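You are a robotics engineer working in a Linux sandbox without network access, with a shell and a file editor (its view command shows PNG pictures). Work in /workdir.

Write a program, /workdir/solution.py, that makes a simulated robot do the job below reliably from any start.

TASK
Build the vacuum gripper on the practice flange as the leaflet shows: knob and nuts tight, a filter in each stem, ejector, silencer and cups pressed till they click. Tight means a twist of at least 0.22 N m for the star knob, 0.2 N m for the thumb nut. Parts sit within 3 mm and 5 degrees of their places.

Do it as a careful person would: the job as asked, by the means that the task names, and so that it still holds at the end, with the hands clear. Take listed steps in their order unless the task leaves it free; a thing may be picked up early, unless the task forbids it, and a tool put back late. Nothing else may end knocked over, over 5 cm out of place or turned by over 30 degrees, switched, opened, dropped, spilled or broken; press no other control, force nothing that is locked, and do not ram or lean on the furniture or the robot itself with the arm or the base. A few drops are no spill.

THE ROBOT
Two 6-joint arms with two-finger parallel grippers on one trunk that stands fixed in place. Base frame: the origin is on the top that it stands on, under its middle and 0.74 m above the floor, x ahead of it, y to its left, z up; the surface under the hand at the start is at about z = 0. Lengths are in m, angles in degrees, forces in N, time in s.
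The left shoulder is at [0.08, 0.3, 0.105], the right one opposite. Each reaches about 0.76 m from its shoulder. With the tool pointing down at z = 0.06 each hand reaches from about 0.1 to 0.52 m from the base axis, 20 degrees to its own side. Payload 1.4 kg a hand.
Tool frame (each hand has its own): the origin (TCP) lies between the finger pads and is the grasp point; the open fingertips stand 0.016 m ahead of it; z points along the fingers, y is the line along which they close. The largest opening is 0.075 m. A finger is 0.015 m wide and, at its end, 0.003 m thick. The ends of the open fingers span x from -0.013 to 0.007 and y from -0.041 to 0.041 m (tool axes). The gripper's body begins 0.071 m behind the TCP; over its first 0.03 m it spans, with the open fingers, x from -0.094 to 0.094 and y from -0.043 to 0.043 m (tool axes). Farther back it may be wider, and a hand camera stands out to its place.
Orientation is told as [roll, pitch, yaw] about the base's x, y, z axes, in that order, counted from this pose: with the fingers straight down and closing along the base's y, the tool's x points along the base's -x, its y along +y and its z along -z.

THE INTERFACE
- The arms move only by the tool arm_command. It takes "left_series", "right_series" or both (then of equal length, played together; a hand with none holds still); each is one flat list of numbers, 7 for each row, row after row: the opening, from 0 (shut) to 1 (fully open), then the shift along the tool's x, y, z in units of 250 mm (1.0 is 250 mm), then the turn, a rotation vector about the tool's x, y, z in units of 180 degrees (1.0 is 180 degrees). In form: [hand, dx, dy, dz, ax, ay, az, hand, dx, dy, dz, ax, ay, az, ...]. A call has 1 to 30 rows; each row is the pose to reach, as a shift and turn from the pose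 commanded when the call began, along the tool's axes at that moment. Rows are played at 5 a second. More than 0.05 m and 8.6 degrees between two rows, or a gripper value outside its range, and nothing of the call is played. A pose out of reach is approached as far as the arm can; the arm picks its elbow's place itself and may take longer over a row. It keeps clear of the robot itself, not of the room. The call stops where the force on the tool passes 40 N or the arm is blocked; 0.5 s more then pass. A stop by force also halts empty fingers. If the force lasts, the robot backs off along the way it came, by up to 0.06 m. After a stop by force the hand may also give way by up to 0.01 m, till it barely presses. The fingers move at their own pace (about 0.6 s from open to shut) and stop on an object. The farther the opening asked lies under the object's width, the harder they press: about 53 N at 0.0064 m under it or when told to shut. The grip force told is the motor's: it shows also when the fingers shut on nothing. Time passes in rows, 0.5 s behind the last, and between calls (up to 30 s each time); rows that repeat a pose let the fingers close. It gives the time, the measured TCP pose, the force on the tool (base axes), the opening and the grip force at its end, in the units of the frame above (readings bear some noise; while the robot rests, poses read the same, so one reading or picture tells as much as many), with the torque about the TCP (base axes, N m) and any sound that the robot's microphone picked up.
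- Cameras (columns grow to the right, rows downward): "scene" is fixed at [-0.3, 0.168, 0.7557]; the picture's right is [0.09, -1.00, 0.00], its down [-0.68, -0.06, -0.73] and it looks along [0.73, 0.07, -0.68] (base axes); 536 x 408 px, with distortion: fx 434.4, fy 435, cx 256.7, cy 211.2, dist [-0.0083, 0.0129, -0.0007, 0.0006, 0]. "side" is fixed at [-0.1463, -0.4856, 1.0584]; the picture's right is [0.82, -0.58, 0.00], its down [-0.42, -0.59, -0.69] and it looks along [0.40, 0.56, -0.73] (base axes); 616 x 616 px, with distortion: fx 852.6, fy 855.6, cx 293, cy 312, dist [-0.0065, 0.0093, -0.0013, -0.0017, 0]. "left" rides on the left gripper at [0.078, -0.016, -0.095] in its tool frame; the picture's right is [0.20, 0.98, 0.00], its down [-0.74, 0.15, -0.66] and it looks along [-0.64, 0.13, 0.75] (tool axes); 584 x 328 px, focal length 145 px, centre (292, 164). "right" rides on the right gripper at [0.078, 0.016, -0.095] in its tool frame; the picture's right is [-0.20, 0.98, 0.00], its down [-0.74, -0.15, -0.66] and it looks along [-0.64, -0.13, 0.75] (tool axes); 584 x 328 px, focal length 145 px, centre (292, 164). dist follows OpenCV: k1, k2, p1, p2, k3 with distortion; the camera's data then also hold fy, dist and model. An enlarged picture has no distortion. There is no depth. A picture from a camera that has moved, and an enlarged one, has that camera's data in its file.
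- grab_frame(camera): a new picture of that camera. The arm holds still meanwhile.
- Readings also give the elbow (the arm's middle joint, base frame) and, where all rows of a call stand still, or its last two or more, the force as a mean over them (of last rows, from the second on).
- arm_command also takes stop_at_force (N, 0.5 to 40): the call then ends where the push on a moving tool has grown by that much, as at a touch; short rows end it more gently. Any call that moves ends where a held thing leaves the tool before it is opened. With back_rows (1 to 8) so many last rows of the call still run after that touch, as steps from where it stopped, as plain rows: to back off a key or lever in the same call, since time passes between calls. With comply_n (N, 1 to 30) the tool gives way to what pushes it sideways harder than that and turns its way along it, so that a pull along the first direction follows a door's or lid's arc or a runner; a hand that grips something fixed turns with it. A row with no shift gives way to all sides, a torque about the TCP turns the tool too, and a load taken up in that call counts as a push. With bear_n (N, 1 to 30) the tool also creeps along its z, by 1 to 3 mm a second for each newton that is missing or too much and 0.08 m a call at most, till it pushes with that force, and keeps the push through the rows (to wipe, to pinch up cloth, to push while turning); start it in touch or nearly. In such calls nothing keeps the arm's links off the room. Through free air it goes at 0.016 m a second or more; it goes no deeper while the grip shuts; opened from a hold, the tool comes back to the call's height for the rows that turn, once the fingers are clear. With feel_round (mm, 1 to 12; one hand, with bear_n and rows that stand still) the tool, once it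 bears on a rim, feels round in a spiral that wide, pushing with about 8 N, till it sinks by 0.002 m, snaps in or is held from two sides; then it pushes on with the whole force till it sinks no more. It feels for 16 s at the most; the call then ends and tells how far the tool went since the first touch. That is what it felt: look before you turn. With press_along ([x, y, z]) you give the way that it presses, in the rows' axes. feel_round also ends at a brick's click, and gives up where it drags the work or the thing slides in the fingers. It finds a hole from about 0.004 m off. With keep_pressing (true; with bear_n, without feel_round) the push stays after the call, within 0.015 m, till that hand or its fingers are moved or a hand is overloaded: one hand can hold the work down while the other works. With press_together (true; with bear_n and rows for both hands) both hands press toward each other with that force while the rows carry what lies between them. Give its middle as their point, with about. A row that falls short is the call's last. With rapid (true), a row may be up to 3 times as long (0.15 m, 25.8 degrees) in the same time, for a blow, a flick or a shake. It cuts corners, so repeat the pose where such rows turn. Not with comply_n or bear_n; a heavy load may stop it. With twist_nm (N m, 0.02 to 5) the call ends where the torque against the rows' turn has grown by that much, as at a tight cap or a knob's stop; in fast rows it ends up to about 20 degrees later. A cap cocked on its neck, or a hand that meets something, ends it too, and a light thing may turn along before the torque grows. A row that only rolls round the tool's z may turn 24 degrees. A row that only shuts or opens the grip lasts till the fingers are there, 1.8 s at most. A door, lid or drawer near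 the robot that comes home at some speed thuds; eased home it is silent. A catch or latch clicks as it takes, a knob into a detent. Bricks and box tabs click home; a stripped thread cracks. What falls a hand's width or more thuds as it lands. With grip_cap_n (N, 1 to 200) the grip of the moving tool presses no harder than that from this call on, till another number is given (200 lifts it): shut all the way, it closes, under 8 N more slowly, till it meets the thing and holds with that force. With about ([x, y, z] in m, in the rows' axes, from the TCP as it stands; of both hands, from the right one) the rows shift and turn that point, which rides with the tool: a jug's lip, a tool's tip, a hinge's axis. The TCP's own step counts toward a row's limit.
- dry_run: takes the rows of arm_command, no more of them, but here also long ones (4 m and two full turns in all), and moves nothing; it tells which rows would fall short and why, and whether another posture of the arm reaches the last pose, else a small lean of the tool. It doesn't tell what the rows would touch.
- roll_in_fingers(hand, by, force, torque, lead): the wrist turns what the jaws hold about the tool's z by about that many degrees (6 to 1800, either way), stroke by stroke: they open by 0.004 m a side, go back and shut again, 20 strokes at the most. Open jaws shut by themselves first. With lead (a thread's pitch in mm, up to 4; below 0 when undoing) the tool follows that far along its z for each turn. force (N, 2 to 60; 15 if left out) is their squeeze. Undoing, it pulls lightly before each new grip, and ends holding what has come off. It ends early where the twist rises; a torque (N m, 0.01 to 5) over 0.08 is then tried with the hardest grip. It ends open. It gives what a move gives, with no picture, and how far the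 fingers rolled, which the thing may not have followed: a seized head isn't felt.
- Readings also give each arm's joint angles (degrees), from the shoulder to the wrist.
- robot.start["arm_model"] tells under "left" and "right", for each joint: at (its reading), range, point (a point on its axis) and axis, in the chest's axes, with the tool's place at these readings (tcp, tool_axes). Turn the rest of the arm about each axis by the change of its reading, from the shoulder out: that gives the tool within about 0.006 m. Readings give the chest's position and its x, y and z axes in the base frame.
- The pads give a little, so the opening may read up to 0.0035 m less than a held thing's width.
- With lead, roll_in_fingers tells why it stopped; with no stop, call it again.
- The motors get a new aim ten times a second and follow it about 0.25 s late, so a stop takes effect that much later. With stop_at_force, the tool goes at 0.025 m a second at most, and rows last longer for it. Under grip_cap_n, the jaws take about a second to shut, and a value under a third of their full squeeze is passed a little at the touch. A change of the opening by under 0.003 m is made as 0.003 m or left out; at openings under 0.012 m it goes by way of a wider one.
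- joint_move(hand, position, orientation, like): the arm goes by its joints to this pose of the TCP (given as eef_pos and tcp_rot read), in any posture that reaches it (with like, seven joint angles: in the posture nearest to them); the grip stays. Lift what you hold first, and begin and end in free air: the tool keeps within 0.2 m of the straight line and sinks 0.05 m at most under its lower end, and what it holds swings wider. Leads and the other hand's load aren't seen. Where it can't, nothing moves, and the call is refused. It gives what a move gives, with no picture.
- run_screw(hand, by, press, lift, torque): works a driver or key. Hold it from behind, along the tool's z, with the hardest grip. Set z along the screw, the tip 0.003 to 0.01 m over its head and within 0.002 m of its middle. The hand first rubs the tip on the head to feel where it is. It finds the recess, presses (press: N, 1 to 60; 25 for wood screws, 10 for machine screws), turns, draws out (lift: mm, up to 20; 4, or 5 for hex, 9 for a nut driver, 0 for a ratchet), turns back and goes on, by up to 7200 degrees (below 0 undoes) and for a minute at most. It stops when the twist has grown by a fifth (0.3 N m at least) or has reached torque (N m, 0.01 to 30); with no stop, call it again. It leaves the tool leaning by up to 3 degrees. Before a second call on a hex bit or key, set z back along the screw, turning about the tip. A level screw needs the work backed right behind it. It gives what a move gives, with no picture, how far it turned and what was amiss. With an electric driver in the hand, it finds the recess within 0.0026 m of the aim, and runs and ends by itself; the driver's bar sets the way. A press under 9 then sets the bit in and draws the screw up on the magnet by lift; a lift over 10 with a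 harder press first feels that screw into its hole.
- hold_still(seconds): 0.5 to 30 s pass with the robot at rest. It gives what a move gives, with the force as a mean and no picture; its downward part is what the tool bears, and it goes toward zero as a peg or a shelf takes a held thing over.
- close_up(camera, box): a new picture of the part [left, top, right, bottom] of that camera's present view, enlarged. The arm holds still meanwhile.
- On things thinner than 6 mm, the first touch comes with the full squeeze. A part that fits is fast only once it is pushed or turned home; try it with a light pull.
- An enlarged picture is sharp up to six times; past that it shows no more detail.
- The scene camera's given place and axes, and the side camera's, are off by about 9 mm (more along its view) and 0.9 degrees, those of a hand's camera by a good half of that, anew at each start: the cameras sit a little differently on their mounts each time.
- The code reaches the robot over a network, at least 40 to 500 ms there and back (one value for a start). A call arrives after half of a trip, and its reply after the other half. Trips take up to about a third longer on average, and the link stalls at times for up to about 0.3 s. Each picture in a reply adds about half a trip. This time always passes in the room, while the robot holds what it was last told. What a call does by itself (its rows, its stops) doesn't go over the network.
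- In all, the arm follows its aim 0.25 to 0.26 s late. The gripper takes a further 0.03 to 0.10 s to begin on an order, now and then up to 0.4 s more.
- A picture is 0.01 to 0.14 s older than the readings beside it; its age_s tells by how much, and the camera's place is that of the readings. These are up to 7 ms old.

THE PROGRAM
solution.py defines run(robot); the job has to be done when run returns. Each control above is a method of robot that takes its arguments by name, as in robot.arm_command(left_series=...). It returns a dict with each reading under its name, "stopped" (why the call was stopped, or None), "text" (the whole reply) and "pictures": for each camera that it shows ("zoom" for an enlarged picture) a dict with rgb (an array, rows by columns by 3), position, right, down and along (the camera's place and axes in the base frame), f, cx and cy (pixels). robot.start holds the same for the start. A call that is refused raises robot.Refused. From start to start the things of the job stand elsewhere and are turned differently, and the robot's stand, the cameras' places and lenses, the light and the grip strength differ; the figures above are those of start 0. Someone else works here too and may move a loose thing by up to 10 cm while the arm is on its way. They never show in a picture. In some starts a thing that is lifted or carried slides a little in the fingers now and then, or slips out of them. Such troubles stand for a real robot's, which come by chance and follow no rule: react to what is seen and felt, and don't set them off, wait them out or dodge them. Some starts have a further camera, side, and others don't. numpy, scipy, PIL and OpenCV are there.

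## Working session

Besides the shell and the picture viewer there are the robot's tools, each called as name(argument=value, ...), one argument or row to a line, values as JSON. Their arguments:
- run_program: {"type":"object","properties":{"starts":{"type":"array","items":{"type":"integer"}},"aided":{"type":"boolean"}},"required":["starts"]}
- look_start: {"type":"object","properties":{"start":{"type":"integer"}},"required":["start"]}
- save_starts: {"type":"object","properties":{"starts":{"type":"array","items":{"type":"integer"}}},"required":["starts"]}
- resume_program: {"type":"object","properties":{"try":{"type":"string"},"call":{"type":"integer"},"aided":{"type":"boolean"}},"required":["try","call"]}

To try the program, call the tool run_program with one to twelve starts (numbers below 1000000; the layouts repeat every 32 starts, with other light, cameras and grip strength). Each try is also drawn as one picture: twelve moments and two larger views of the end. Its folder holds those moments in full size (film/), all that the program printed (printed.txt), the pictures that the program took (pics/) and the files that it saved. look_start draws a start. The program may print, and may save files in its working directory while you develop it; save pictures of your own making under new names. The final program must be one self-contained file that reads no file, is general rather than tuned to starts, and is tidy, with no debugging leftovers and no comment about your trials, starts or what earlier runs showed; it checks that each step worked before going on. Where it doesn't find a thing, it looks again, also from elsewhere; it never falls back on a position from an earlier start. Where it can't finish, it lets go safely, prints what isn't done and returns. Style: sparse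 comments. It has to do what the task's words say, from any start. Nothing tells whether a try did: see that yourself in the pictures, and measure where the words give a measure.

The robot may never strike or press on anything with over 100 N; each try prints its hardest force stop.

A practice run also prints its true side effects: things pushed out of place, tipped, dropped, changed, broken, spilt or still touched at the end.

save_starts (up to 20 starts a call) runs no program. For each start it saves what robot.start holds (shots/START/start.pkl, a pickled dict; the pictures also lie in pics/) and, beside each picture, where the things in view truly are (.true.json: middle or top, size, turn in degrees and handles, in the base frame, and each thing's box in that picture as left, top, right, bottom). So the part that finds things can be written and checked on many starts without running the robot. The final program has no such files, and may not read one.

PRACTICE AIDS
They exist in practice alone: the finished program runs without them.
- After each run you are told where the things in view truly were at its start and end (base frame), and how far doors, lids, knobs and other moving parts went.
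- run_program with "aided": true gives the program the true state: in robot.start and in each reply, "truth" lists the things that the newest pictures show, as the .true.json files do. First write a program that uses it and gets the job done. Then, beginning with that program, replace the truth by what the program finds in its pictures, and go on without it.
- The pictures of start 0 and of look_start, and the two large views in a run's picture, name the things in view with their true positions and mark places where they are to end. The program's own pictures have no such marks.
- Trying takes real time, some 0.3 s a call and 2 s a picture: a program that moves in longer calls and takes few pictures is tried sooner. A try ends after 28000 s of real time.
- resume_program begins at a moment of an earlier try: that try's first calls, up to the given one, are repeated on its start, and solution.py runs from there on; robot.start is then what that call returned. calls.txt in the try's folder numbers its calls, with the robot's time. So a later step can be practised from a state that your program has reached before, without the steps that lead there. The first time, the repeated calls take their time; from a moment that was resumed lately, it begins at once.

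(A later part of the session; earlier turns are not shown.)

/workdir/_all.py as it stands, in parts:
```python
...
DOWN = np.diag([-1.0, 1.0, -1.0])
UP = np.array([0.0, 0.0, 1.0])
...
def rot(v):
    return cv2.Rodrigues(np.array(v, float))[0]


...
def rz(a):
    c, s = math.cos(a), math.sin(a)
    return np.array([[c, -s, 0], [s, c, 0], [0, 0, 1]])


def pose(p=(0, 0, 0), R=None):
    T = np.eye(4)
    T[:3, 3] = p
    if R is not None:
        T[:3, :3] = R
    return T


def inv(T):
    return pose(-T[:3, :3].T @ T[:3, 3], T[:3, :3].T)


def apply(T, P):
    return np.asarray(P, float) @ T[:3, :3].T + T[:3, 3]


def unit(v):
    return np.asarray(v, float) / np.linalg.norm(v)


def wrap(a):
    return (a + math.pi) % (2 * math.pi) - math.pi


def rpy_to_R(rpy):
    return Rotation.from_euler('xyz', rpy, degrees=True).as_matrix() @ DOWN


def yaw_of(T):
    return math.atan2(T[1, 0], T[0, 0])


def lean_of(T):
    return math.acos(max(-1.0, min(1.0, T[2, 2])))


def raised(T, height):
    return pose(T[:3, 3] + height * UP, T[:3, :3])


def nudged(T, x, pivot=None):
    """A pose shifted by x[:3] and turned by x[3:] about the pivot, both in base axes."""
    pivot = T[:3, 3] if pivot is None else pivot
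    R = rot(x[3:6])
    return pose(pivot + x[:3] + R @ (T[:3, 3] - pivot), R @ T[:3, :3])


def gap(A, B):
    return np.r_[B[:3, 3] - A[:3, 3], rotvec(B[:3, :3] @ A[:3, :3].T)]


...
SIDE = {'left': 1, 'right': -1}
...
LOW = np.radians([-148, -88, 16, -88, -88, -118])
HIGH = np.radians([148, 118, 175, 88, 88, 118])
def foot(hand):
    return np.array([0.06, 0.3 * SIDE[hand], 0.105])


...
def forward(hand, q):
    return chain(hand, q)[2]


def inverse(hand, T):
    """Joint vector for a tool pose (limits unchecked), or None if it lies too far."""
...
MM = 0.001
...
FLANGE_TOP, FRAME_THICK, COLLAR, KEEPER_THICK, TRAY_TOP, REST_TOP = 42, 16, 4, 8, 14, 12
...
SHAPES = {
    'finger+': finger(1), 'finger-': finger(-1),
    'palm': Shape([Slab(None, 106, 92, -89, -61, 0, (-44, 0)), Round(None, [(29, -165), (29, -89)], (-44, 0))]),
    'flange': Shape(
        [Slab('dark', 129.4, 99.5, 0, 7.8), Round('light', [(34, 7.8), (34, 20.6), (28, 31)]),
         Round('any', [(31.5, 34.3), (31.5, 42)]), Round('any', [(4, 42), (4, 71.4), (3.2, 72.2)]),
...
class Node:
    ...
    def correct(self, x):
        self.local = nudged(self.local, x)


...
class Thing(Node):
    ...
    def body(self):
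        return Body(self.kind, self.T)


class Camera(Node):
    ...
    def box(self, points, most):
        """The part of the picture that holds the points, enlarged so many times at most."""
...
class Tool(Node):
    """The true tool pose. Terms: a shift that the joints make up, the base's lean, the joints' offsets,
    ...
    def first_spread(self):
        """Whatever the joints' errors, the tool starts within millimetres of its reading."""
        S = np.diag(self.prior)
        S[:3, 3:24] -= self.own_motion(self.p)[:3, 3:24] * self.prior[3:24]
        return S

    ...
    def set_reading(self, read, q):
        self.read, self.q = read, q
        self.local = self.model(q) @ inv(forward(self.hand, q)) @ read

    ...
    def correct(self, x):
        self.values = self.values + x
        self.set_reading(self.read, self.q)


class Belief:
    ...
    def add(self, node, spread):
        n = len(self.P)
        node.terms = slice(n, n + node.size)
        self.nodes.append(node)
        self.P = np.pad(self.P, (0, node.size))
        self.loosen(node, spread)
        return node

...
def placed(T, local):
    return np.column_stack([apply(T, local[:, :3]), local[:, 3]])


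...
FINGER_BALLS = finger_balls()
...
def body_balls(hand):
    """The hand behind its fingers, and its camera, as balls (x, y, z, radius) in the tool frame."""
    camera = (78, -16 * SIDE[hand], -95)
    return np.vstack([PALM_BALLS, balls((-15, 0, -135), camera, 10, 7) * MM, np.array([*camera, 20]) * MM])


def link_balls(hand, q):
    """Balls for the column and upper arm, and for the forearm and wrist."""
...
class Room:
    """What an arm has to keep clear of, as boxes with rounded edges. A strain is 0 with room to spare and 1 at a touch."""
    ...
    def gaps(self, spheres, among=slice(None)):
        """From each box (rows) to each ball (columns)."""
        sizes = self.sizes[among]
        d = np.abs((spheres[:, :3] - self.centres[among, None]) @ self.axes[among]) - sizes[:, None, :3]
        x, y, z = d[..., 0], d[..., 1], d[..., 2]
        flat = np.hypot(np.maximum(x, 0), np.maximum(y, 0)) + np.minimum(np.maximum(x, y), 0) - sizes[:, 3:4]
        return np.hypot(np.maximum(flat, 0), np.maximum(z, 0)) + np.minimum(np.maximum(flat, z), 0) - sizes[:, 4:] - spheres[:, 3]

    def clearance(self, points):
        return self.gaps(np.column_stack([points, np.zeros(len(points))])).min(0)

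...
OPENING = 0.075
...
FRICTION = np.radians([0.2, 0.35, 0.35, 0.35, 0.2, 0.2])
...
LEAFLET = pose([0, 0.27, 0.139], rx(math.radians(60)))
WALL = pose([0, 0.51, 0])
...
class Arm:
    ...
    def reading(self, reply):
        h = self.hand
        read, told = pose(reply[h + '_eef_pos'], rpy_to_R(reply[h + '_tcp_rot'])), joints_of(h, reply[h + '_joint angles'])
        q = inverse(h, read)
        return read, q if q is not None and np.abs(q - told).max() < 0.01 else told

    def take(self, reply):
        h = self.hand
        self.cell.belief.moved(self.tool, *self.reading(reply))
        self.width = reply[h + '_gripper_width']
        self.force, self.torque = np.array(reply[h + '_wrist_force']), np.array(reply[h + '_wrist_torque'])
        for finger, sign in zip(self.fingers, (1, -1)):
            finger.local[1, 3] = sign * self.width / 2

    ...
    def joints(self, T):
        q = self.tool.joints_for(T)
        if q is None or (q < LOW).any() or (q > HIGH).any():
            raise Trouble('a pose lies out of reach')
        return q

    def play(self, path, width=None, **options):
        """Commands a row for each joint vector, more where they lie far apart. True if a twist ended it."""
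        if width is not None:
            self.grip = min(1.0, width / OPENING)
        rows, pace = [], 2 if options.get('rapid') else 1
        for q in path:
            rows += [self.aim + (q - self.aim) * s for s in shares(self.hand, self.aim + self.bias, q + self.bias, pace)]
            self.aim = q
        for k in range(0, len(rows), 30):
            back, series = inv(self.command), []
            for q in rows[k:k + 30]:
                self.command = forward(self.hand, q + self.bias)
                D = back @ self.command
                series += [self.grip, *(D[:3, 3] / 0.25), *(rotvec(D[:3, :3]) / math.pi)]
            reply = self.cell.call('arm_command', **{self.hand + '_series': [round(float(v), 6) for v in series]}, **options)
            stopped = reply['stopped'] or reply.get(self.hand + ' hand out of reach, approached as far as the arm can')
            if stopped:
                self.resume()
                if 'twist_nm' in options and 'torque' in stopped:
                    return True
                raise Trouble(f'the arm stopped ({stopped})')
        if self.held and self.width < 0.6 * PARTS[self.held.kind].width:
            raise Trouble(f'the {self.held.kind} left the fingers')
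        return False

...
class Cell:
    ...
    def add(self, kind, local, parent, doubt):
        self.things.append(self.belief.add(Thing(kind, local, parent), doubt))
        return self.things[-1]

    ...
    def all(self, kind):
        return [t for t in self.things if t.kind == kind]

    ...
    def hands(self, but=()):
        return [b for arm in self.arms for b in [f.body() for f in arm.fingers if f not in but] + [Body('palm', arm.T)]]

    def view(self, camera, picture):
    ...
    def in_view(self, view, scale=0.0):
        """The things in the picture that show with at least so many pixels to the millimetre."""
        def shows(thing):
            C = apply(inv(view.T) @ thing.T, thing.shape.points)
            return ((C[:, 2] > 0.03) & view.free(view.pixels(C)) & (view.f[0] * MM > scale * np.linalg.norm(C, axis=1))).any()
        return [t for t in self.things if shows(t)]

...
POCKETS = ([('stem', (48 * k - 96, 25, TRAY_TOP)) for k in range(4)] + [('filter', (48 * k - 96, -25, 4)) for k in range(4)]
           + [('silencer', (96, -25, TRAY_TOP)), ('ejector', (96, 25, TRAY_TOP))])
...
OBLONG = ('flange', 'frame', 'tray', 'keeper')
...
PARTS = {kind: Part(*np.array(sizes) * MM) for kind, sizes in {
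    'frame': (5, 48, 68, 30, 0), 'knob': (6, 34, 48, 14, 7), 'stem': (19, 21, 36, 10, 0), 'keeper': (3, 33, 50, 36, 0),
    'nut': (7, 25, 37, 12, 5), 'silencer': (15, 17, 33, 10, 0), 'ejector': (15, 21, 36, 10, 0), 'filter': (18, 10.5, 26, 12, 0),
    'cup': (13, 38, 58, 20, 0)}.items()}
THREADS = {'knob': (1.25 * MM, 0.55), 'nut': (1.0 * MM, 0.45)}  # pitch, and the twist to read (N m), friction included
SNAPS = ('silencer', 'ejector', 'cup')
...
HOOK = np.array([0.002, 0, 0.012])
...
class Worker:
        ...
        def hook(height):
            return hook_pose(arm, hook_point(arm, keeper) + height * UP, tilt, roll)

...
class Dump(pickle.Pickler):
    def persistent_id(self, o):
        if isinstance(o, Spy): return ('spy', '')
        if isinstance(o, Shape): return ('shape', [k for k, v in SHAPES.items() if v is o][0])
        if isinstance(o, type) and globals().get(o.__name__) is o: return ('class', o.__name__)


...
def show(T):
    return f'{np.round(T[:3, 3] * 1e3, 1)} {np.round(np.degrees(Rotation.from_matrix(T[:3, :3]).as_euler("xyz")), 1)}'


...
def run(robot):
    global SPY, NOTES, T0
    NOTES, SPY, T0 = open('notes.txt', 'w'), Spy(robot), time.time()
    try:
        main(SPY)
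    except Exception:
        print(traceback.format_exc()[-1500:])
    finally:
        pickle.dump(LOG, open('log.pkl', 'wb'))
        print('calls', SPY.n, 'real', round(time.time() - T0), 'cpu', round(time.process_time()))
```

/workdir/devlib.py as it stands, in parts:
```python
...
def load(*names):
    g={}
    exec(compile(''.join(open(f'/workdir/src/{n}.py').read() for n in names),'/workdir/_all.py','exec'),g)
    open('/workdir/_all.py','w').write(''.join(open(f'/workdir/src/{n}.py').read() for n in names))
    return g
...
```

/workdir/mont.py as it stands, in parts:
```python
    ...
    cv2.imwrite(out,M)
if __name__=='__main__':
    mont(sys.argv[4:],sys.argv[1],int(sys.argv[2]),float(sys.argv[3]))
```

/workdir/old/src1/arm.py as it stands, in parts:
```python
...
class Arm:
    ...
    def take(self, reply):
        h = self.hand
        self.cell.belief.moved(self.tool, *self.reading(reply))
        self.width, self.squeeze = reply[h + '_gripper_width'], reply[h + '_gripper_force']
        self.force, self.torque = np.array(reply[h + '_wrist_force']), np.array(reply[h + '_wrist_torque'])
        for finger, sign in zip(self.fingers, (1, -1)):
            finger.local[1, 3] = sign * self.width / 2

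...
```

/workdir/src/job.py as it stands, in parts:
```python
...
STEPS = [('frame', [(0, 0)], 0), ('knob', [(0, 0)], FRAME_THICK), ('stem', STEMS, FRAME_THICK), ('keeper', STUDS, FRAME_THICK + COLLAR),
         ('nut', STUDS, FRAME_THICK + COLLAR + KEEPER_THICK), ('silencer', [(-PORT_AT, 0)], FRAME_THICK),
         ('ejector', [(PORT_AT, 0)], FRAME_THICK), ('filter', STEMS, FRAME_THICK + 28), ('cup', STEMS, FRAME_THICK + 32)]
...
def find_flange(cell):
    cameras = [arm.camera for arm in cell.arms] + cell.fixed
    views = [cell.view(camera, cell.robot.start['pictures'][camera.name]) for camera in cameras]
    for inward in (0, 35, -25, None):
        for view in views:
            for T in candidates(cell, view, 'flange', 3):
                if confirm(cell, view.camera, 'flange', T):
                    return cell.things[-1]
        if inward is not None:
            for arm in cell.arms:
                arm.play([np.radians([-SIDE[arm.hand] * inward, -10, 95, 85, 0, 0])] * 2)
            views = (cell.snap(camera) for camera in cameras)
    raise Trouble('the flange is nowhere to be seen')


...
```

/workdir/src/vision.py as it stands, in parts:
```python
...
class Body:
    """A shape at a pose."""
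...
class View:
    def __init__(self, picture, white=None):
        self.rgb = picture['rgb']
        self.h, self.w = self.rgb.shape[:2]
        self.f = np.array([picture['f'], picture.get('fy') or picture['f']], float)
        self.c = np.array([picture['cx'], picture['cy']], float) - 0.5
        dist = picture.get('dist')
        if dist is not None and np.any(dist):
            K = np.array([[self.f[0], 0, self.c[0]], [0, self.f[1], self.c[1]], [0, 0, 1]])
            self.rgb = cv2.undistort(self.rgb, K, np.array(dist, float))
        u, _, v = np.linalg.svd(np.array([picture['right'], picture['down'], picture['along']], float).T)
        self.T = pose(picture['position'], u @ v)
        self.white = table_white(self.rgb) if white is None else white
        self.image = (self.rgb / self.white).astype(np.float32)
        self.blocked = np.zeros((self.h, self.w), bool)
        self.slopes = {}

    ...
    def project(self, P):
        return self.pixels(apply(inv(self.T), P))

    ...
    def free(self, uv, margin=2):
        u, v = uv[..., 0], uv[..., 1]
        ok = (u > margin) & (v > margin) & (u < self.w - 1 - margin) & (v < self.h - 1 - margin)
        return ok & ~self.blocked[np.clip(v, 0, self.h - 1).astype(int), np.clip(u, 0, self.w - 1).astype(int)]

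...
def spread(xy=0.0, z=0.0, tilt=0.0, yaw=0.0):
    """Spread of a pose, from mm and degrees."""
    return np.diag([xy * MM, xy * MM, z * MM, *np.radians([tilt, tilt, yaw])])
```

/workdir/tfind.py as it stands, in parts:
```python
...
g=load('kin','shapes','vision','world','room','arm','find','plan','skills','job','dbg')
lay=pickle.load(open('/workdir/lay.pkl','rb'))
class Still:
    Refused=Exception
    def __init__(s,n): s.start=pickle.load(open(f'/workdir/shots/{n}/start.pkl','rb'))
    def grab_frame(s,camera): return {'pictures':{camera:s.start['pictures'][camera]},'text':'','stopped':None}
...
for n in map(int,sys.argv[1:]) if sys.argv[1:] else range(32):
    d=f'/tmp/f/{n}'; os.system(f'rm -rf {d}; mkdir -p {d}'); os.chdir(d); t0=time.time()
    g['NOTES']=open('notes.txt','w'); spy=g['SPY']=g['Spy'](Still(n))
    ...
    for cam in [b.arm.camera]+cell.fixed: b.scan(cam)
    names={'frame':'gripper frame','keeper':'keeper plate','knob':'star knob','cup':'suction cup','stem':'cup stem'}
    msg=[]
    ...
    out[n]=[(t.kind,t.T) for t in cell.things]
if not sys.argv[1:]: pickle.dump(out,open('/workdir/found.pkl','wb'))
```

```bash
cd /workdir; cat > sim.py <<'E'
"""Offline stand-in for the robot: sliced rendering, ideal contacts. python3 sim.py [mock] [slip] starts..."""
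import sys, os, pickle, time, types, math, numpy as np, cv2
os.environ.setdefault('OMP_NUM_THREADS','1'); cv2.setNumThreads(1)
FILES=('kin','shapes','vision','world','room','arm','find','plan','skills','job','dbg')
src=''.join(open(f'/workdir/src/{n}.py').read() for n in FILES)
allf=f'/tmp/all_{os.getpid()}.py'; open(allf,'w').write(src)
g={'__name__':'sol'}; exec(compile(src,allf,'exec'),g)
globals().update({k:v for k,v in g.items() if k not in('run','main','__name__','load','draw','note')})
lay=pickle.load(open('/workdir/lay.pkl','rb')); found=pickle.load(open('/workdir/found.pkl','rb'))
COL={'dark':(48,48,50),'blue':(40,90,175),'green':(25,125,70),'yellow':(190,145,30),'wood':(170,120,70),'red':(190,30,30),'any':(135,130,125),
     'white':(240,238,236),'light':(190,188,170),'hole':(12,12,16),None:(50,50,52)}
TABLE=(196,195,188)
def slices(shape,kind):
    out=[]
    for s in shape.solids:
        zs=np.linspace(s.z0,s.z1,2+int((s.z1-s.z0)/(0.0004 if s.z1-s.z0<0.06 and not isinstance(s,Slab) else 0.001)))
        for z in zs:
            a=np.linspace(0,2*np.pi,28,endpoint=False)
            if isinstance(s,Round): r=np.interp(z,s.z,s.r); P=np.c_[s.x+r*np.cos(a),s.y+r*np.sin(a),z+0*a]
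            elif isinstance(s,Slab):
                a=a+0.01; P=np.c_[s.centre[0]+np.sign(np.cos(a))*(s.half[0]-s.corner)+s.corner*np.cos(a),s.centre[1]+np.sign(np.sin(a))*(s.half[1]-s.corner)+s.corner*np.sin(a),z+0*a]
            else:
                x0,x1,y0,y1=(np.interp(z,s.z,q) for q in s.sides); P=np.repeat([[x0,y0,z],[x1,y0,z],[x1,y1,z],[x0,y1,z]],7,0)
            c=np.array(COL[s.cue] if s.cue or kind not in('stem','silencer','ejector') else COL['any'])*(1.0 if z==zs[-1] else 0.8)
            out.append((P,c,z))
    for k,(cue,P,_,_) in enumerate(shape.marks):
        if cue=='any' and kind!='keeper': continue
        top=max(P[0,2],0.04 if kind=='stem' else 0)
        P=P[np.linspace(0,len(P)-1,28).astype(int)]; out.append((P,np.array((150,150,145) if cue=='any' else COL[cue]),top+1e-5*(k+1)))
    return np.array([o[0] for o in out]),np.array([o[1] for o in out]),np.array([o[2] for o in out])
SL={k:slices(v,k) for k,v in SHAPES.items() if k not in('wall','leaflet','plinth')}
class Obj:
    def __init__(s,kind,T): s.kind,s.T,s.seat,s.h,s.tight,s.click,s.shape=kind,T,None,0,0,False,SHAPES[kind]
    p=property(lambda s:s.T[:3,3])
class Refused(Exception): pass
class Hand: pass
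def Tz(c,yaw,z): return pose([c[0],c[1],z],rz(math.radians(yaw)))
class Sim:
    Refused=Refused
    def __init__(s,n,mock,flags=()):
        s.rng=rng=np.random.default_rng(n); s.mock=mock; s.flags=flags; n%=32; s.t=0; s.events=[]; s.pics=0; s.worst={}
        L=lay[n]; st=s.st=pickle.load(open(f'/workdir/shots/{n}/start.pkl','rb')); s.objs=[]
        F=pose(L['flange'][:3,3]*[1,1,0],rz(yaw_of(L['flange']))); s.flange=Obj('flange',F); s.objs.append(s.flange)
        for t in L['things']:
            k={'gripper frame':'frame','keeper plate':'keeper','star knob':'knob','suction cup':'cup'}.get(t['name'])
            if k: s.objs.append(Obj(k,Tz(t['centre'],t['yaw'],0.012 if k=='keeper' else 0)))
        rid=[t for t in L['things'] if t['name'] in('cup stem','filter')]; yaw=[t['yaw'] for t in rid if t['name']=='cup stem'][0]
        c=np.mean([t['centre'] for t in rid],0); T=Tz(c,yaw,0)@pose([0.024,0,0]); s.tray=Obj('tray',T); s.objs.append(s.tray)
        for k,at in POCKETS: s.objs.append(Obj(k,T@pose(np.array(at)*MM)))
        nuts=[T[:3,3] for k,T in found.get(n,[]) if k=='nut'] or [apply(F,p) for p in ({5:[(0.18,-0.15,0),(0.3,-0.16,0)],20:[(0.24,-0.16,0),(0.36,-0.13,0)]}[n])]
        for p in nuts: s.objs.append(Obj('nut',pose(p*[1,1,0])))
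        s.seats=[(k,F@pose(np.array([x,y,FLANGE_TOP+z])*MM)) for k,pl,z in STEPS for x,y in pl]
        e=0 if mock else 1; s.hands={}
        for h in SIDE:
            H=s.hands[h]=Hand(); H.name=h; H.cmd=pose(st[h+'_eef_pos'],rpy_to_R(st[h+'_tcp_rot'])); H.q=inverse(h,H.cmd); H.width=0.0749; H.held=None; H.force=np.zeros(3); H.twist=0; H.hook=None
            H.tool=Tool(h,H.cmd,H.q); x=rng.normal(size=30)*e; x[24:]=0; H.tool.correct(H.tool.first_spread()@x*0.8); H.T=H.tool.T
            H.mount=inv(H.cmd)@View(st['pictures'][h]).T; H.true_mount=nudged(H.mount,e*rng.normal(size=6)*np.diag(spread(3,3,0.35,0.35)))
            H.sag=e*np.radians([0,0.6,0.4,0.3,0,0]); H.cmd=forward(h,H.q-H.sag)
        s.fixed={c:nudged(View(st['pictures'][c]).T,e*rng.normal(size=6)*np.diag(spread(5,5,0.5,0.5))) for c in('side','scene') if c in st['pictures']}
        s.start=s.reply(); s.start['pictures']={c:s.picture(c) for c in st['pictures']}
    def event(s,*a):
        s.events.append(' '.join(map(str,a))); g['note']('SIM',*a)
    def picture(s,cam,box=None):
        p=s.st['pictures'][cam]; h,w=p['rgb'].shape[:2]; f,cx,cy=p['f'],p['cx'],p['cy']
        if box: k=min(w/(box[2]-box[0]),h/(box[3]-box[1])); f,cx,cy=f*k,(cx-box[0])*k,(cy-box[1])*k
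        if cam in s.hands: H=s.hands[cam]; told,T=forward(cam,H.q)@H.mount,H.T@H.true_mount
        else: told,T=View(p).T if False else pose(p['position'],np.array([p['right'],p['down'],p['along']]).T),s.fixed[cam]
        out=dict(position=told[:3,3],right=told[:3,0],down=told[:3,1],along=told[:3,2],f=f,cx=cx,cy=cy)
        if s.mock: out['rgb']=np.full((h,w,3),190,np.uint8); return out
        im=np.empty((2*h,2*w,3),np.uint8); im[:]=TABLE; back=inv(T); polys=[]
        bodies=[(o.kind,o.T) for o in s.objs]
        for H in s.hands.values(): bodies+=[('finger+',H.T@pose([0,H.width/2,0])),('finger-',H.T@pose([0,-H.width/2,0])),('palm',H.T)]
        for kind,B in bodies:
            P,col,z=SL[kind]; C=apply(back@B,P); uv=(C[...,:2]/np.maximum(C[...,2:],1e-3)*f+[cx,cy])*2-0.5
            ok=(C[...,2].min(1)>0.01)&(uv.max(1)>0).all(1)&(uv.min(1)<[2*w,2*h]).all(1)
            hz=B[2,3]+z*B[2,2]
            mid=uv.mean(1,keepdims=True); d=uv-mid; uv=mid+d*np.maximum(0,1-0.5/(np.linalg.norm(d,axis=2,keepdims=True)+1e-6))
            polys+=[(hz[i],np.clip(uv[i]*16,-5e5,5e5).round().astype(np.int32),col[i].tolist()) for i in np.flatnonzero(ok)]
        for H in s.hands.values():
            if H.name==cam: continue
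            for b in np.vstack(link_balls(H.name,H.q)):
                C=apply(back,b[:3])
                if C[2]>0.1: a=np.linspace(0,6.28,16)[:,None]; polys.append((b[2],np.clip((((C[:2]+0.85*b[3]*np.hstack([np.cos(a),np.sin(a)]))/C[2]*f+[cx,cy])*2-0.5)*16,-5e5,5e5).astype(np.int32),(70,70,72)))
        polys.sort(key=lambda p:p[0])
        for _,uv,c in polys: cv2.fillConvexPoly(im,uv,c,8,4)
        im=cv2.GaussianBlur(cv2.resize(im,(w,h),interpolation=cv2.INTER_AREA).astype(np.float32),(0,0),0.7)+s.rng.normal(0,2,(h,w,1)).astype(np.float32)
        out['rgb']=im.clip(0,255).astype(np.uint8); return out
    def grab_frame(s,camera): s.t+=0.4; s.pics+=1; return dict(pictures={camera:s.picture(camera)},text='',stopped=None)
    def close_up(s,camera,box): s.t+=0.4; s.pics+=1; return dict(pictures={'zoom':s.picture(camera,box)},text='',stopped=None)
    def reply(s,**k):
        r=dict(stopped=None,text='',clock=round(s.t,1),pictures={})
        for h,H in s.hands.items():
            T=forward(h,H.q); q=np.degrees(H.q); z=SIDE[h]
            r.update({h+'_eef_pos':T[:3,3].tolist(),h+'_tcp_rot':Rotation.from_matrix(T[:3,:3]@DOWN.T).as_euler('xyz',degrees=True).tolist(),
                      h+'_wrist_force':H.force.tolist(),h+'_wrist_torque':[0,0,H.twist+s.rng.normal()*0.05],h+'_gripper_width':H.width,h+'_gripper_force':0,
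                      h+'_joint angles':[-z*q[0],q[1],0,q[2],q[3],90+z*q[4],z*q[5]]})
        r.update(k); return r
    def holes(s,o): return [(T,PARTS[k].entry,True) for k,T in s.seats if k==o.kind]+[(s.tray.T@pose(np.array(at)*MM),0.01,False) for k,at in POCKETS if k==o.kind]
    def support(s,o,T):
        for S,entry,final in s.holes(o):
            d=np.linalg.norm((T[:3,3]-S[:3,3])[:2])
            if o.seat is not None and np.allclose(S,o.seat):
                if T[2,3]>S[2,3]+entry+0.002: o.seat=None
                else: return S[2,3]+o.h
            if d<0.02:
                turn=abs(wrap(yaw_of(T)-yaw_of(S))); turn=min(turn,np.pi-turn) if o.kind=='keeper' else turn if o.kind=='frame' else 0
                if d<(0.004 if o.kind=='cup' else 0.0015) and turn<0.04 and lean_of(T)<0.1 or T[2,3]<S[2,3]+entry-0.02:
                    if T[2,3]<S[2,3]+entry: o.seat=S; o.h=PARTS[o.kind].rest if final else 0; o.final=final; return S[2,3]+o.h
                    return S[2,3]
                return S[2,3]+entry
        return min(-o.shape.bottom+(0.012 if o.kind=='keeper' and getattr(o,'rest',True) else 0),1)
    def place(s,H,q):
        H.q=q; H.tool.set_reading(forward(H.name,q),q); H.T=H.tool.T
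    def row(s,H,cmd,grip,o_):
        qc=inverse(H.name,cmd)
        if qc is None or (qc<LOW-0.03).any() or (qc>HIGH+0.03).any(): s.event('out of reach',None if qc is None else np.degrees(qc).round()); return 'out of reach'
        H.cmd=cmd; fr=0*FRICTION if s.mock else FRICTION; qc=qc+H.sag; before=H.T
        s.place(H,qc+np.clip(getattr(H,'free',H.q)-qc,-fr,fr)); H.free=H.q; H.force=np.zeros(3); o=H.held; stop=None; press=None
        if o:
            T=H.T@H.local; pen=s.support(o,T)-T[2,3]
            if o.seat is not None and o.final and o.kind in THREADS:
                if o.h<PARTS[o.kind].rest-0.0005 and pen<-0.012: s.event('pulled on thread')
                d=-wrap(math.atan2(H.T[1,1],H.T[0,1])-math.atan2(before[1,1],before[0,1]))
                if o.h>0: o.h=max(0,o.h-d*THREADS[o.kind][0]/2/np.pi); H.twist=0.03
                elif d>0.01: o.tight=min(0.75,o.tight+d*0.8); H.twist=o.tight; stop='the torque grew' if o.tight>o_.get('twist_nm',9) else None
                elif d<-0.02: H.twist=0
            press=o
        else:
            pen=0; tip=apply(H.T,[0,0,0.013])
            for b in s.objs:
                if b.kind in SNAPS and b.seat is not None and H.width<2*b.shape.radius-0.008 and np.linalg.norm((tip-b.p)[:2])<0.008: pen=b.p[2]+b.shape.top-tip[2]; press=b
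            tip=apply(H.T,HOOK); pen=max(pen,-tip[2]-0.001)
        if pen>0:
            H.force=np.array([0,0,pen*520]); q=inverse(H.name,raised(forward(H.name,H.q),pen*0.8)); T=H.T; s.place(H,q); H.T=raised(T,pen)
            if press and press.kind in SNAPS and press.seat is not None and press.final and not press.click and H.force[2]>14 and not (o and 'weak' in s.flags): press.click=True; s.heard='snap'
        if o:
            o.T=H.T@H.local
            if o.seat is not None: o.T=pose([*o.seat[:2,3],o.seat[2,3]+o.h if o.kind in THREADS and o.h<PARTS[o.kind].rest else o.T[2,3]],o.T[:3,:3])
            if o.kind=='keeper' and o.T[2,3]>0.03: o.rest=False
            if 'slide' in s.flags and o.seat is None and s.rng.random()<0.004: H.local=nudged(H.local,np.r_[s.rng.normal()*0.002,0,0.002,0,s.rng.normal()*0.07,0]); s.event('(slide)',o.kind)
        want=grip*OPENING
        if o and want>PARTS[o.kind].width+0.001: s.drop(H)
        if not H.held:
            for b in s.objs:
                if b.kind in PARTS and want<PARTS[b.kind].width<=H.width+0.002:
                    tip=apply(H.T,[0,0,0.012]); L=apply(inv(H.T),[*b.p[:2],tip[2]])
                    if b.p[2]-0.004<tip[2]<b.p[2]+min(b.shape.top,0.04)-0.002 and abs(L[0])<0.012 and abs(L[1])<H.width/2 and not(b.kind in('frame','keeper','stem') and b.seat is not None and b.final and any(x.seat is not None and x.final and x.p[2]>b.p[2] and np.linalg.norm((x.p-b.p)[:2])<0.004 for x in s.objs)):
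                        H.held=b; H.local=inv(H.T)@b.T; H.local[1,3]=0; want=PARTS[b.kind].width
                        if b.kind in('frame','keeper'): c=H.local[:3,1 if b.kind=='frame' else 0]; H.local[:3,:3]=rot(np.cross(c,[0,np.sign(c[1]),0]))@H.local[:3,:3]
                        break
            H.width=want
        tip=apply(H.T,HOOK)
        if not H.held and H.width<0.003:
            if H.hook is None:
                for b in s.objs:
                    for k in(-1,1):
                        if b.kind=='keeper' and tip[2]<b.p[2]+0.004 and np.linalg.norm((apply(b.T,[0,k*0.05,0])-tip)[:2])<0.009: H.hook=(b,tip.copy())
            elif tip[2]>H.hook[0].p[2]+0.009: H.hook=None
            else:
                b,t0=H.hook; d=(b.p-tip)*[1,1,0]; far=np.linalg.norm(tip-t0)
                if np.linalg.norm(d)>0.06: b.T=pose(tip*[1,1,0]+0.06*unit(d)+UP*(b.p[2] if far<0.1 else 0),rz(math.atan2(d[1],d[0])+np.pi/2)); b.rest=b.p[2]>0.005
        s.watch(H,press)
        return stop
    def drop(s,H):
        o,H.held=H.held,None; z=s.support(o,o.T); H.twist=0
        if o.seat is not None: o.T=pose(o.seat[:3,3]+o.h*UP,o.seat[:3,:3] if o.kind in OBLONG else np.eye(3))
        else:
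            if o.T[2,3]-z>0.006 or z>0.025: s.event('DROPPED',o.kind,show(o.T))
            o.T=pose([*o.p[:2],z],rz(yaw_of(o.T)))
    def watch(s,H,but):
        other=[x for x in s.hands.values() if x is not H][0]
        furn=[Body('plinth',pose(foot(h)*[1,1,0])) for h in SIDE]+[Body('leaflet',s.flange.T@LEAFLET),Body('wall',s.flange.T@WALL)]
        dummy=types.SimpleNamespace(hand=H.name); dummy.cell=types.SimpleNamespace(furniture=lambda:furn,arms=[types.SimpleNamespace(balls=lambda:np.vstack([*link_balls(other.name,other.q),placed(other.T,body_balls(other.name))]))])
        objs=[o for o in s.objs if o is not H.held and o is not but and not(H.hook and o is H.hook[0]) and not(H.width<0.003 and o.kind=='keeper' and np.linalg.norm(o.p-H.T[:3,3])<0.075)]
        room=Room(dummy,objs); names=[o.kind for o in objs+furn for _ in o.shape.solids]; names+=['robot']*(len(room.sizes)-len(names))
        fin=FINGER_BALLS+[0,H.width/2,0,0]; fin=placed(H.T,np.vstack([fin,fin*[1,-1,1,1]])); body=np.vstack([placed(H.T,body_balls(H.name)),link_balls(H.name,H.q)[1]])
        groups=[('finger',fin),('body',body)]
        if H.held and H.held.seat is None and all(np.linalg.norm((H.held.p-S[:3,3])[:2])>0.008 for S,_,_ in s.holes(H.held)): P=apply(H.held.T,H.held.shape.points); groups.append(('load',np.c_[P,0*P[:,0]]))
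        for what,B in groups:
            G=room.gaps(B).min(1); k=G.argmin()
            if G[k]<(0.004 if what=='body' else -0.0003):
                key=(what,names[k],int(s.t/15))
                if key not in s.worst: s.event('touch',what,names[k],'%.1f'%(G[k]*1e3),'held' if H.held else '',H.held and H.held.kind)
                s.worst[key]=1
        if (body[:,2]-body[:,3]).min()<0.002 and ('table',int(s.t/15)) not in s.worst: s.worst['table',int(s.t/15)]=1; s.event('touch body table')
    def arm_command(s,left_series=None,right_series=None,**o):
        H=s.hands['left' if left_series else 'right']; rows=np.array(left_series or right_series).reshape(-1,7); c0=H.cmd; last=c0; k=3 if o.get('rapid') else 1; s.heard=None
        assert 1<=len(rows)<=30 and (rows[:,0]>=0).all() and (rows[:,0]<=1).all()
        Ts=[c0@pose(r[1:4]*0.25,rot(r[4:]*np.pi)) for r in rows]
        for T in Ts:
            d=gap(last,T); last=T
            if np.linalg.norm(d[:3])>0.05*k or np.linalg.norm(d[3:])>math.radians(8.6)*k: raise Refused(f'row too long {d}')
        s.t+=0.8; stop=None; w=H.width
        for r,T in zip(rows,Ts):
            s.t+=0.2; stop=s.row(H,T,r[0],o)
            if stop: H.cmd=forward(H.name,H.q); break
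        if abs(w-H.width)>0.002 and len(rows)<3: s.t+=0.5
        if 'move' in s.flags and not H.held and s.t>60:
            for b in s.objs:
                if b.kind in('cup','knob','nut','frame') and b.seat is None and not hasattr(b,'moved') and np.linalg.norm(b.p-H.T[:3,3])<0.09 and H.T[2,3]>0.05:
                    b.moved=1; room=Room(types.SimpleNamespace(hand='left',cell=types.SimpleNamespace(furniture=lambda:[],arms=[])),[x for x in s.objs if x is not b])
                    for _ in range(30):
                        T=pose(b.p+np.r_[s.rng.uniform(-0.07,0.07,2),0],b.T[:3,:3])
                        if room.clearance(apply(T,b.shape.points)).min()>0.03 and apply(inv(s.flange.T),T[:3,3])[1]>-0.22: b.T=T; s.event('(moved)',b.kind); break
        return s.reply(stopped=stop,heard=s.heard)
    def result(s):
        bad=[k for k,S in s.seats if not any(o.kind==k and o.seat is not None and np.allclose(o.seat,S) and o.h<0.001 and (k not in THREADS or o.tight>0.25) and (k not in SNAPS or o.click) for o in s.objs)]
        return bad
def mock_vision(sim):
    def match(cell,view,suspect=None,play=None,things=None):
        out={}
        for t in things or cell.in_view(view,0.3):
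            near=[o for o in sim.objs if o.kind==t.kind and np.linalg.norm(o.p-t.p)<0.015]
            out[t]=1.0*bool(near) if not things else 1.0
            if near:
                T=near[0].T; a=yaw_of(t.T)-yaw_of(T); a=round(a/np.pi)*np.pi if t.kind in OBLONG else a
                T=T@pose(R=rz(a)); t.local=T if t.parent is None else inv(t.parent.T)@T
        return out
    def cands(cell,view,kind,most=4):
        return [o.T for o in sim.objs if o.kind==kind and all(np.linalg.norm(o.p-t.p)>0.015 for t in cell.all(kind)) and view.free(view.project(o.p))]
    g['Cell'].match=match; g['candidates']=cands; g['confirm']=lambda cell,camera,kind,T: cell.add(kind,T.copy(),None,spread(1))
if __name__=='__main__':
    flags=[a for a in sys.argv[1:] if not a.isdigit()]
    for n in [int(a) for a in sys.argv[1:] if a.isdigit()]:
        d=f'/tmp/s/{n}'; os.system(f'rm -rf {d}; mkdir -p {d}'); os.chdir(d); t0=time.time()
        g['KEEP']='keep' in flags; sim=Sim(n,'mock' in flags,flags)
        if sim.mock: mock_vision(sim)
        print(f'--- {n}',flush=True); g['run'](sim)
        N=open('notes.txt').read()
        print(f'{n}: sim {sim.t:.0f}s pics {sim.pics} aside {N.count("set aside")} drags {N.count("] drag [")and sum(1 for l in N.splitlines() if "] drag" in l and l.count("[")>4)} BAD {sim.result()}',sim.events[:12],flush=True)
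E
export OMP_NUM_THREADS=1; time python3 sim.py mock 0
```

```text
--- 0
keeper: the fingers missed the keeper
keeper: the fingers missed the keeper
keeper: the fingers missed the keeper
keeper: the fingers missed the keeper
keeper: the fingers missed the keeper
keeper: the fingers missed the keeper
Giving up: the keeper could not be fitted. Not fitted: keeper, keeper, nut, nut, silencer, ejector, filter, filter, filter, filter, cup, cup, cup, cup.
calls 315 real 8 cpu 8
0: sim 536s pics 70 aside 1 drags 2 BAD ['keeper', 'keeper', 'nut', 'nut', 'silencer', 'ejector', 'filter', 'filter', 'filter', 'filter', 'cup', 'cup', 'cup', 'cup'] ['touch finger leaflet -1.0  None', 'touch finger frame -0.4  None', 'touch load cup -11.1 held frame', 'touch body cup 3.9 held frame', 'touch finger cup -18.4  None', 'touch finger cup -9.4 held knob', 'touch load cup -12.3 held knob', 'touch body cup 3.6  None', 'touch body cup 3.5 held knob', 'touch finger stem -1.2  None', 'touch finger stem -1.3  None', 'touch finger stem -1.1  None']
real	0m8.300s
user	0m8.228s
sys	0m0.064s
```

```bash
cd /workdir; grep -v "  at \|stroke [0-9]* [0-9]\|route" /tmp/s/0/notes.txt | cut -c1-190 | head -120
```

```text
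[0 0] SIM touch finger leaflet -1.0  None
[8 10] found frame left [612. 511.   0.] [   0.    0. -167.]
[8 10] found tray left [388.3  38.1   0. ] [   0.    0. -120.]
[8 10] found keeper left [754. 437.  12.] [  0.   0. -47.]
[8 10] found keeper left [803. 384.  12.] [  0.   0. -47.]
[8 10] found cup left [334. 231.   0.] [   0.    0. -146.]
[9 10] found cup side [301. 128.   0.] [   0.    0. -155.]
[9 10] found cup side [226.  64.   0.] [   0.    0. -155.]
[9 10] found cup side [169. -46.   0.] [   0.    0. -143.]
[9 10] found knob side [214. 264.   0.] [   0.    0. -124.]
[9 10] found nut side [138.1  70.8  -0. ] [0. 0. 0.]
[9 10] found nut side [170.7 225.8   0. ] [0. 0. 0.]
[9 10] ===== frame 0 real 0 cpu 0
[9 10] set aside cup [334. 231.   0.] [   0.    0. -146.] -> [303.2 324.    0. ] [   0.    0. -146.] 0.15
[15 19] take cup [ 0.  0. -0.] [0. 0. 0.]
[16 20] took cup 0.038 [ 4.4  0.  27.3] [167.9  10.6 -49.3]
[18 24] HEARD snap None
[19 24] lifted [ 4.4  0.  27.3] [167.9  10.6 -49.3] [ 0.    0.   20.18]
[26 35] chose frame [612. 511.   0.] [   0.    0. -167.] cost 0.43 tilt 37 stroke 0
[31 43] SIM touch finger frame -0.4  None
[32 46] take frame [-0.  0. -0.] [0. 0. 0.]
[33 47] took frame 0.048 [ 6.  0. 20.] [180.  37.  -0.]
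[36 50] lifted [ 6.  0. 20.] [180.  37.   0.] [0. 0. 0.]
[36 50] SIM touch load cup -11.1 held frame
[43 59] SIM touch body cup 3.9 held frame
[48 66] inspect frame 1.00 [0. 0. 0.] [0. 0. 0.]
[48 66] ===== knob 1 real 2 cpu 2
[48 66] chose knob [214. 264.   0.] [   0.    0. -124.] cost 0.69 tilt 16 stroke 190
[48 66] SIM touch finger cup -18.4  None
[53 73] take knob [ 0.95 -0.26  2.3 ] [0. 0. 0.]
[54 74] took knob 0.034 [ 1.1 -0.  18.5] [173.4  14.3 -25. ]
[57 78] lifted [ 1.1 -0.  18.5] [173.6  14.5 -25. ] [0. 0. 0.]
[57 78] SIM touch finger cup -9.4 held knob
[57 78] SIM touch load cup -12.3 held knob
[111 221] SIM touch body cup 3.6  None
[113 226] SIM touch body cup 3.5 held knob
[114 231] STOP None the torque grew
[125 246] tight [0.5  0.38 0.43 0.53 0.52 0.66]
[129 250] inspect knob 1.00 [0. 0. 0.] [ 0.   0.  63.3]
[129 250] ===== stem 2 real 4 cpu 4
[129 250] chose stem [409.9  25.6  14. ] [   0.    0. -120.] cost 0.32 tilt 22 stroke 0
[134 258] SIM touch finger stem -1.2  None
[135 261] take stem [ 0. -0. -0.] [0. 0. 0.]
[136 262] took stem 0.021 [ 8.4  0.  32.9] [158.2  -3.  -97.5]
[139 266] lifted [ 8.4  0.  32.9] [158.2  -3.  -97.5] [0. 0. 0.]
[150 283] inspect stem 1.00 [0. 0. 0.] [ 0.   0.  51.5]
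[150 283] ===== stem 3 real 5 cpu 5
[150 283] chose stem [385.9 -16.   14. ] [   0.    0. -120.] cost 0.27 tilt 16 stroke 0
[155 291] SIM touch finger stem -1.3  None
[156 294] take stem [ 0. -0.  0.] [0. 0. 0.]
[157 295] took stem 0.021 [ 6.  0. 33.] [ 164.5   -3.9 -103.6]
[160 298] lifted [ 6. -0. 33.] [ 164.5   -3.9 -103.6] [0. 0. 0.]
[171 316] inspect stem 1.00 [-0. -0.  0.] [ 0.   0.  66.9]
[171 316] ===== stem 4 real 5 cpu 6
[171 316] chose stem [433.9  67.2  14. ] [   0.    0. -120.] cost 0.27 tilt 16 stroke 0
[176 324] SIM touch finger stem -1.1  None
[177 327] take stem [ 0. -0.  0.] [0. 0. 0.]
[178 328] took stem 0.021 [ 6. -0. 33.] [164.   -0.5 -91.8]
[181 332] lifted [ 6.  0. 33.] [164.   -0.5 -91.8] [0. 0. 0.]
[192 347] inspect stem 1.00 [-0.  0.  0.] [ 0.   0.  26.4]
[192 347] ===== stem 5 real 6 cpu 6
[192 347] chose stem [457.9 108.7  14. ] [   0.    0. -120.] cost 0.27 tilt 16 stroke 0
[197 354] SIM touch finger stem -1.2  None
[198 357] take stem [ 0. -0.  0.] [0. 0. 0.]
[199 358] took stem 0.021 [ 6. -0. 33.] [164.    1.2 -85.8]
[202 361] lifted [ 6. -0. 33.] [164.    1.2 -85.8] [0. 0. 0.]
[202 361] SIM touch load cup -2.4 held stem
[202 361] SIM touch finger cup -9.2 held stem
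[212 375] inspect stem 1.00 [-0.  0.  0.] [ 0.  0. 28.]
[212 375] ===== keeper 6 real 6 cpu 7
[212 375] drag [754. 437.  12.] [  0.   0. -47.] [-0.17  0.06 -0.  ] [ 47. -60.]
[215 381] SIM touch finger keeper -2.0 held cup
[218 386] SIM touch load keeper -1.8 held cup
[219 389] SIM touch finger keeper -0.6 held cup
[219 389] SIM touch load keeper -2.3 held cup
[221 393] drag [702.73 410.72   4.  ] [702.57 413.19   6.25] [0. 0. 0.]
[222 394] drag [684.07 417.92   0.5 ] [683.35 420.05   0.94] [0. 0. 0.]
[223 396] drag [665.41 425.12   0.5 ] [662.74 426.77  -0.78] [0. 0. 0.]
[224 398] drag [646.75 432.32   0.5 ] [644.05 433.75   0.04] [0. 0. 0.]
[225 399] drag [628.09 439.53   0.5 ] [625.23 440.91   0.25] [0. 0. 0.]
[226 401] drag [609.43 446.73   0.5 ] [606.51 447.89   0.43] [0. 0. 0.]
[227 402] drag [590.77 453.93   0.5 ] [587.73 455.04   0.44] [0. 0. 0.]
[228 404] drag [572.12 461.13   0.5 ] [569.04 462.02   0.5 ] [0. 0. 0.]
[228 404] SIM touch body stem 2.4 held cup
[229 406] drag [553.46 468.33   0.5 ] [550.28 469.16   0.48] [0. 0. 0.]
[231 409] SIM DROPPED cup [561.8 465.1  67.4] [-23.1   2.6  80.5]
[233 412] found keeper left [754. 437.  12.] [  0.   0. -47.]
[233 412] drag [754. 437.  12.] [  0.   0. -47.] [-0.17  0.06 -0.  ] [ 47. -60.]
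[242 429] drag [702.73 410.72   4.  ] [702.57 413.19   6.25] [0. 0. 0.]
[243 430] drag [684.07 417.92   0.5 ] [683.35 420.05   0.94] [0. 0. 0.]
[244 432] drag [665.41 425.12   0.5 ] [662.74 426.77  -0.78] [0. 0. 0.]
[244 432] SIM touch body cup 2.4  None
[245 434] drag [646.75 432.32   0.5 ] [644.05 433.74   0.04] [0. 0. 0.]
[245 434] SIM touch body cup 3.8  None
[246 435] drag [628.09 439.53   0.5 ] [625.22 440.91   0.25] [0. 0. 0.]
[246 435] SIM touch finger cup -0.3  None
[247 437] drag [609.43 446.73   0.5 ] [606.51 447.89   0.43] [0. 0. 0.]
[248 438] drag [590.77 453.93   0.5 ] [587.73 455.04   0.44] [0. 0. 0.]
[249 440] drag [572.12 461.13   0.5 ] [569.04 462.02   0.5 ] [0. 0. 0.]
[249 440] SIM touch body stem 2.4  None
[250 442] drag [553.46 468.33   0.5 ] [550.28 469.16   0.48] [0. 0. 0.]
[254 448] found keeper left [607.7 451.8   0. ] [ 0.   0.  73.2]
[254 448] chose keeper [607.7 451.8   0. ] [ 0.   0.  73.2] cost 0.35 tilt 37 stroke 0
[260 457] take keeper [-0.  0. -0.] [0. 0. 0.]
[260 457] SIM touch finger cup -0.6  None
[261 459] TROUBLE the fingers missed the keeper
[264 463] chose keeper [607.7 451.8   0. ] [ 0.   0.  73.2] cost 0.35 tilt 37 stroke 0
[270 471] take keeper [0. 0. 0.] [0. 0. 0.]
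[270 471] SIM touch finger cup -0.6  None
[271 473] TROUBLE the fingers missed the keeper
[274 477] chose keeper [607.7 451.8   0. ] [ 0.   0.  73.2] cost 0.35 tilt 37 stroke 0
[280 485] take keeper [ 0.  0. -0.] [0. 0. 0.]
[280 485] SIM touch finger cup -0.6  None
[281 487] TROUBLE the fingers missed the keeper
[284 491] chose keeper [607.7 451.8   0. ] [ 0.   0.  73.2] cost 0.35 tilt 37 stroke 0
[290 499] take keeper [ 0.  0. -0.] [0. 0. 0.]
[290 499] SIM touch finger cup -0.6  None
[291 501] TROUBLE the fingers missed the keeper
[294 505] chose keeper [607.7 451.8   0. ] [ 0.   0.  73.2] cost 0.35 tilt 37 stroke 0
[300 513] take keeper [ 0. -0. -0.] [0. 0. 0.]
```

```bash
cd /workdir; python3 - <<'E'
s=open('sim.py').read()
s=s.replace("            if d<0.02:\n","            if d<0.02 and T[2,3]>S[2,3]-0.015:\n").replace(" or T[2,3]<S[2,3]+entry-0.02:",":")
s=s.replace("H.cmd=cmd; fr=0*FRICTION if s.mock else FRICTION; qc=qc+H.sag; before=H.T","H.cmd=cmd; fr=FRICTION; qc=qc+H.sag; before=H.T; qc=H.qf=qc if last else qc+0.3*np.clip(getattr(H,'qf',qc)-qc,-0.04,0.04)")
s=s.replace("def row(s,H,cmd,grip,o_):","def row(s,H,cmd,grip,o_,last):").replace("stop=s.row(H,T,r[0],o)","stop=s.row(H,T,r[0],o,T is Ts[-1])")
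s=s.replace("s.events.append(' '.join(map(str,a)))","s.events.append(f'[{g[\"SPY\"].n+1}] '+' '.join(map(str,a)))")
open('sim.py','w').write(s)
E
export OMP_NUM_THREADS=1; time python3 sim.py mock 0 1 2 3
```

```text
--- 0
keeper: the fingers missed the keeper
keeper: the fingers missed the keeper
keeper: the fingers missed the keeper
keeper: the fingers missed the keeper
keeper: the fingers missed the keeper
keeper: the fingers missed the keeper
Giving up: the keeper could not be fitted. Not fitted: keeper, keeper, nut, nut, silencer, ejector, filter, filter, filter, filter, cup, cup, cup, cup.
calls 283 real 7 cpu 7
0: sim 466s pics 67 aside 1 drags 1 BAD ['keeper', 'keeper', 'nut', 'nut', 'silencer', 'ejector', 'filter', 'filter', 'filter', 'filter', 'cup', 'cup', 'cup', 'cup'] ['[1] touch finger leaflet -1.7  None', '[225] touch body stem 2.9  None']
--- 1
keeper: no keeper can be brought to its place
keeper: no keeper can be brought to its place
keeper: no keeper can be brought to its place
keeper: no keeper can be brought to its place
keeper: no keeper can be brought to its place
keeper: no keeper can be brought to its place
Giving up: the keeper could not be fitted. Not fitted: keeper, keeper, nut, nut, silencer, ejector, filter, filter, filter, filter, cup, cup, cup, cup.
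calls 239 real 28 cpu 35
1: sim 405s pics 57 aside 2 drags 0 BAD ['keeper', 'keeper', 'nut', 'nut', 'silencer', 'ejector', 'filter', 'filter', 'filter', 'filter', 'cup', 'cup', 'cup', 'cup'] ['[1] touch finger leaflet -5.9  None', '[1] touch body leaflet 2.0  None']
--- 2
keeper: no keeper can be brought to its place
keeper: no keeper can be brought to its place
keeper: no keeper can be brought to its place
keeper: no keeper can be brought to its place
keeper: no keeper can be brought to its place
keeper: no keeper can be brought to its place
Giving up: the keeper could not be fitted. Not fitted: keeper, keeper, nut, nut, silencer, ejector, filter, filter, filter, filter, cup, cup, cup, cup.
calls 227 real 28 cpu 63
2: sim 384s pics 53 aside 1 drags 0 BAD ['keeper', 'keeper', 'nut', 'nut', 'silencer', 'ejector', 'filter', 'filter', 'filter', 'filter', 'cup', 'cup', 'cup', 'cup'] ['[1] touch finger leaflet -0.4  None']
--- 3
filter: the fingers missed the filter
filter: the fingers missed the filter
filter: the fingers missed the filter
filter: the fingers missed the filter
filter: the fingers missed the filter
filter: the fingers missed the filter
Giving up: the filter could not be fitted. Not fitted: filter, cup, cup, cup, cup.
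calls 531 real 13 cpu 75
3: sim 955s pics 123 aside 0 drags 0 BAD ['filter', 'cup', 'cup', 'cup', 'cup'] ['[320] touch finger nut -0.4  None', '[389] touch finger stem -3.9 held silencer', '[482] touch finger filter -2.1  None', '[491] touch finger filter -2.2  None', '[501] touch finger filter -2.2  None', '[518] touch finger filter -2.2  None', '[527] touch finger filter -2.2  None']
real	1m15.483s
user	1m15.321s
sys	0m0.147s
```

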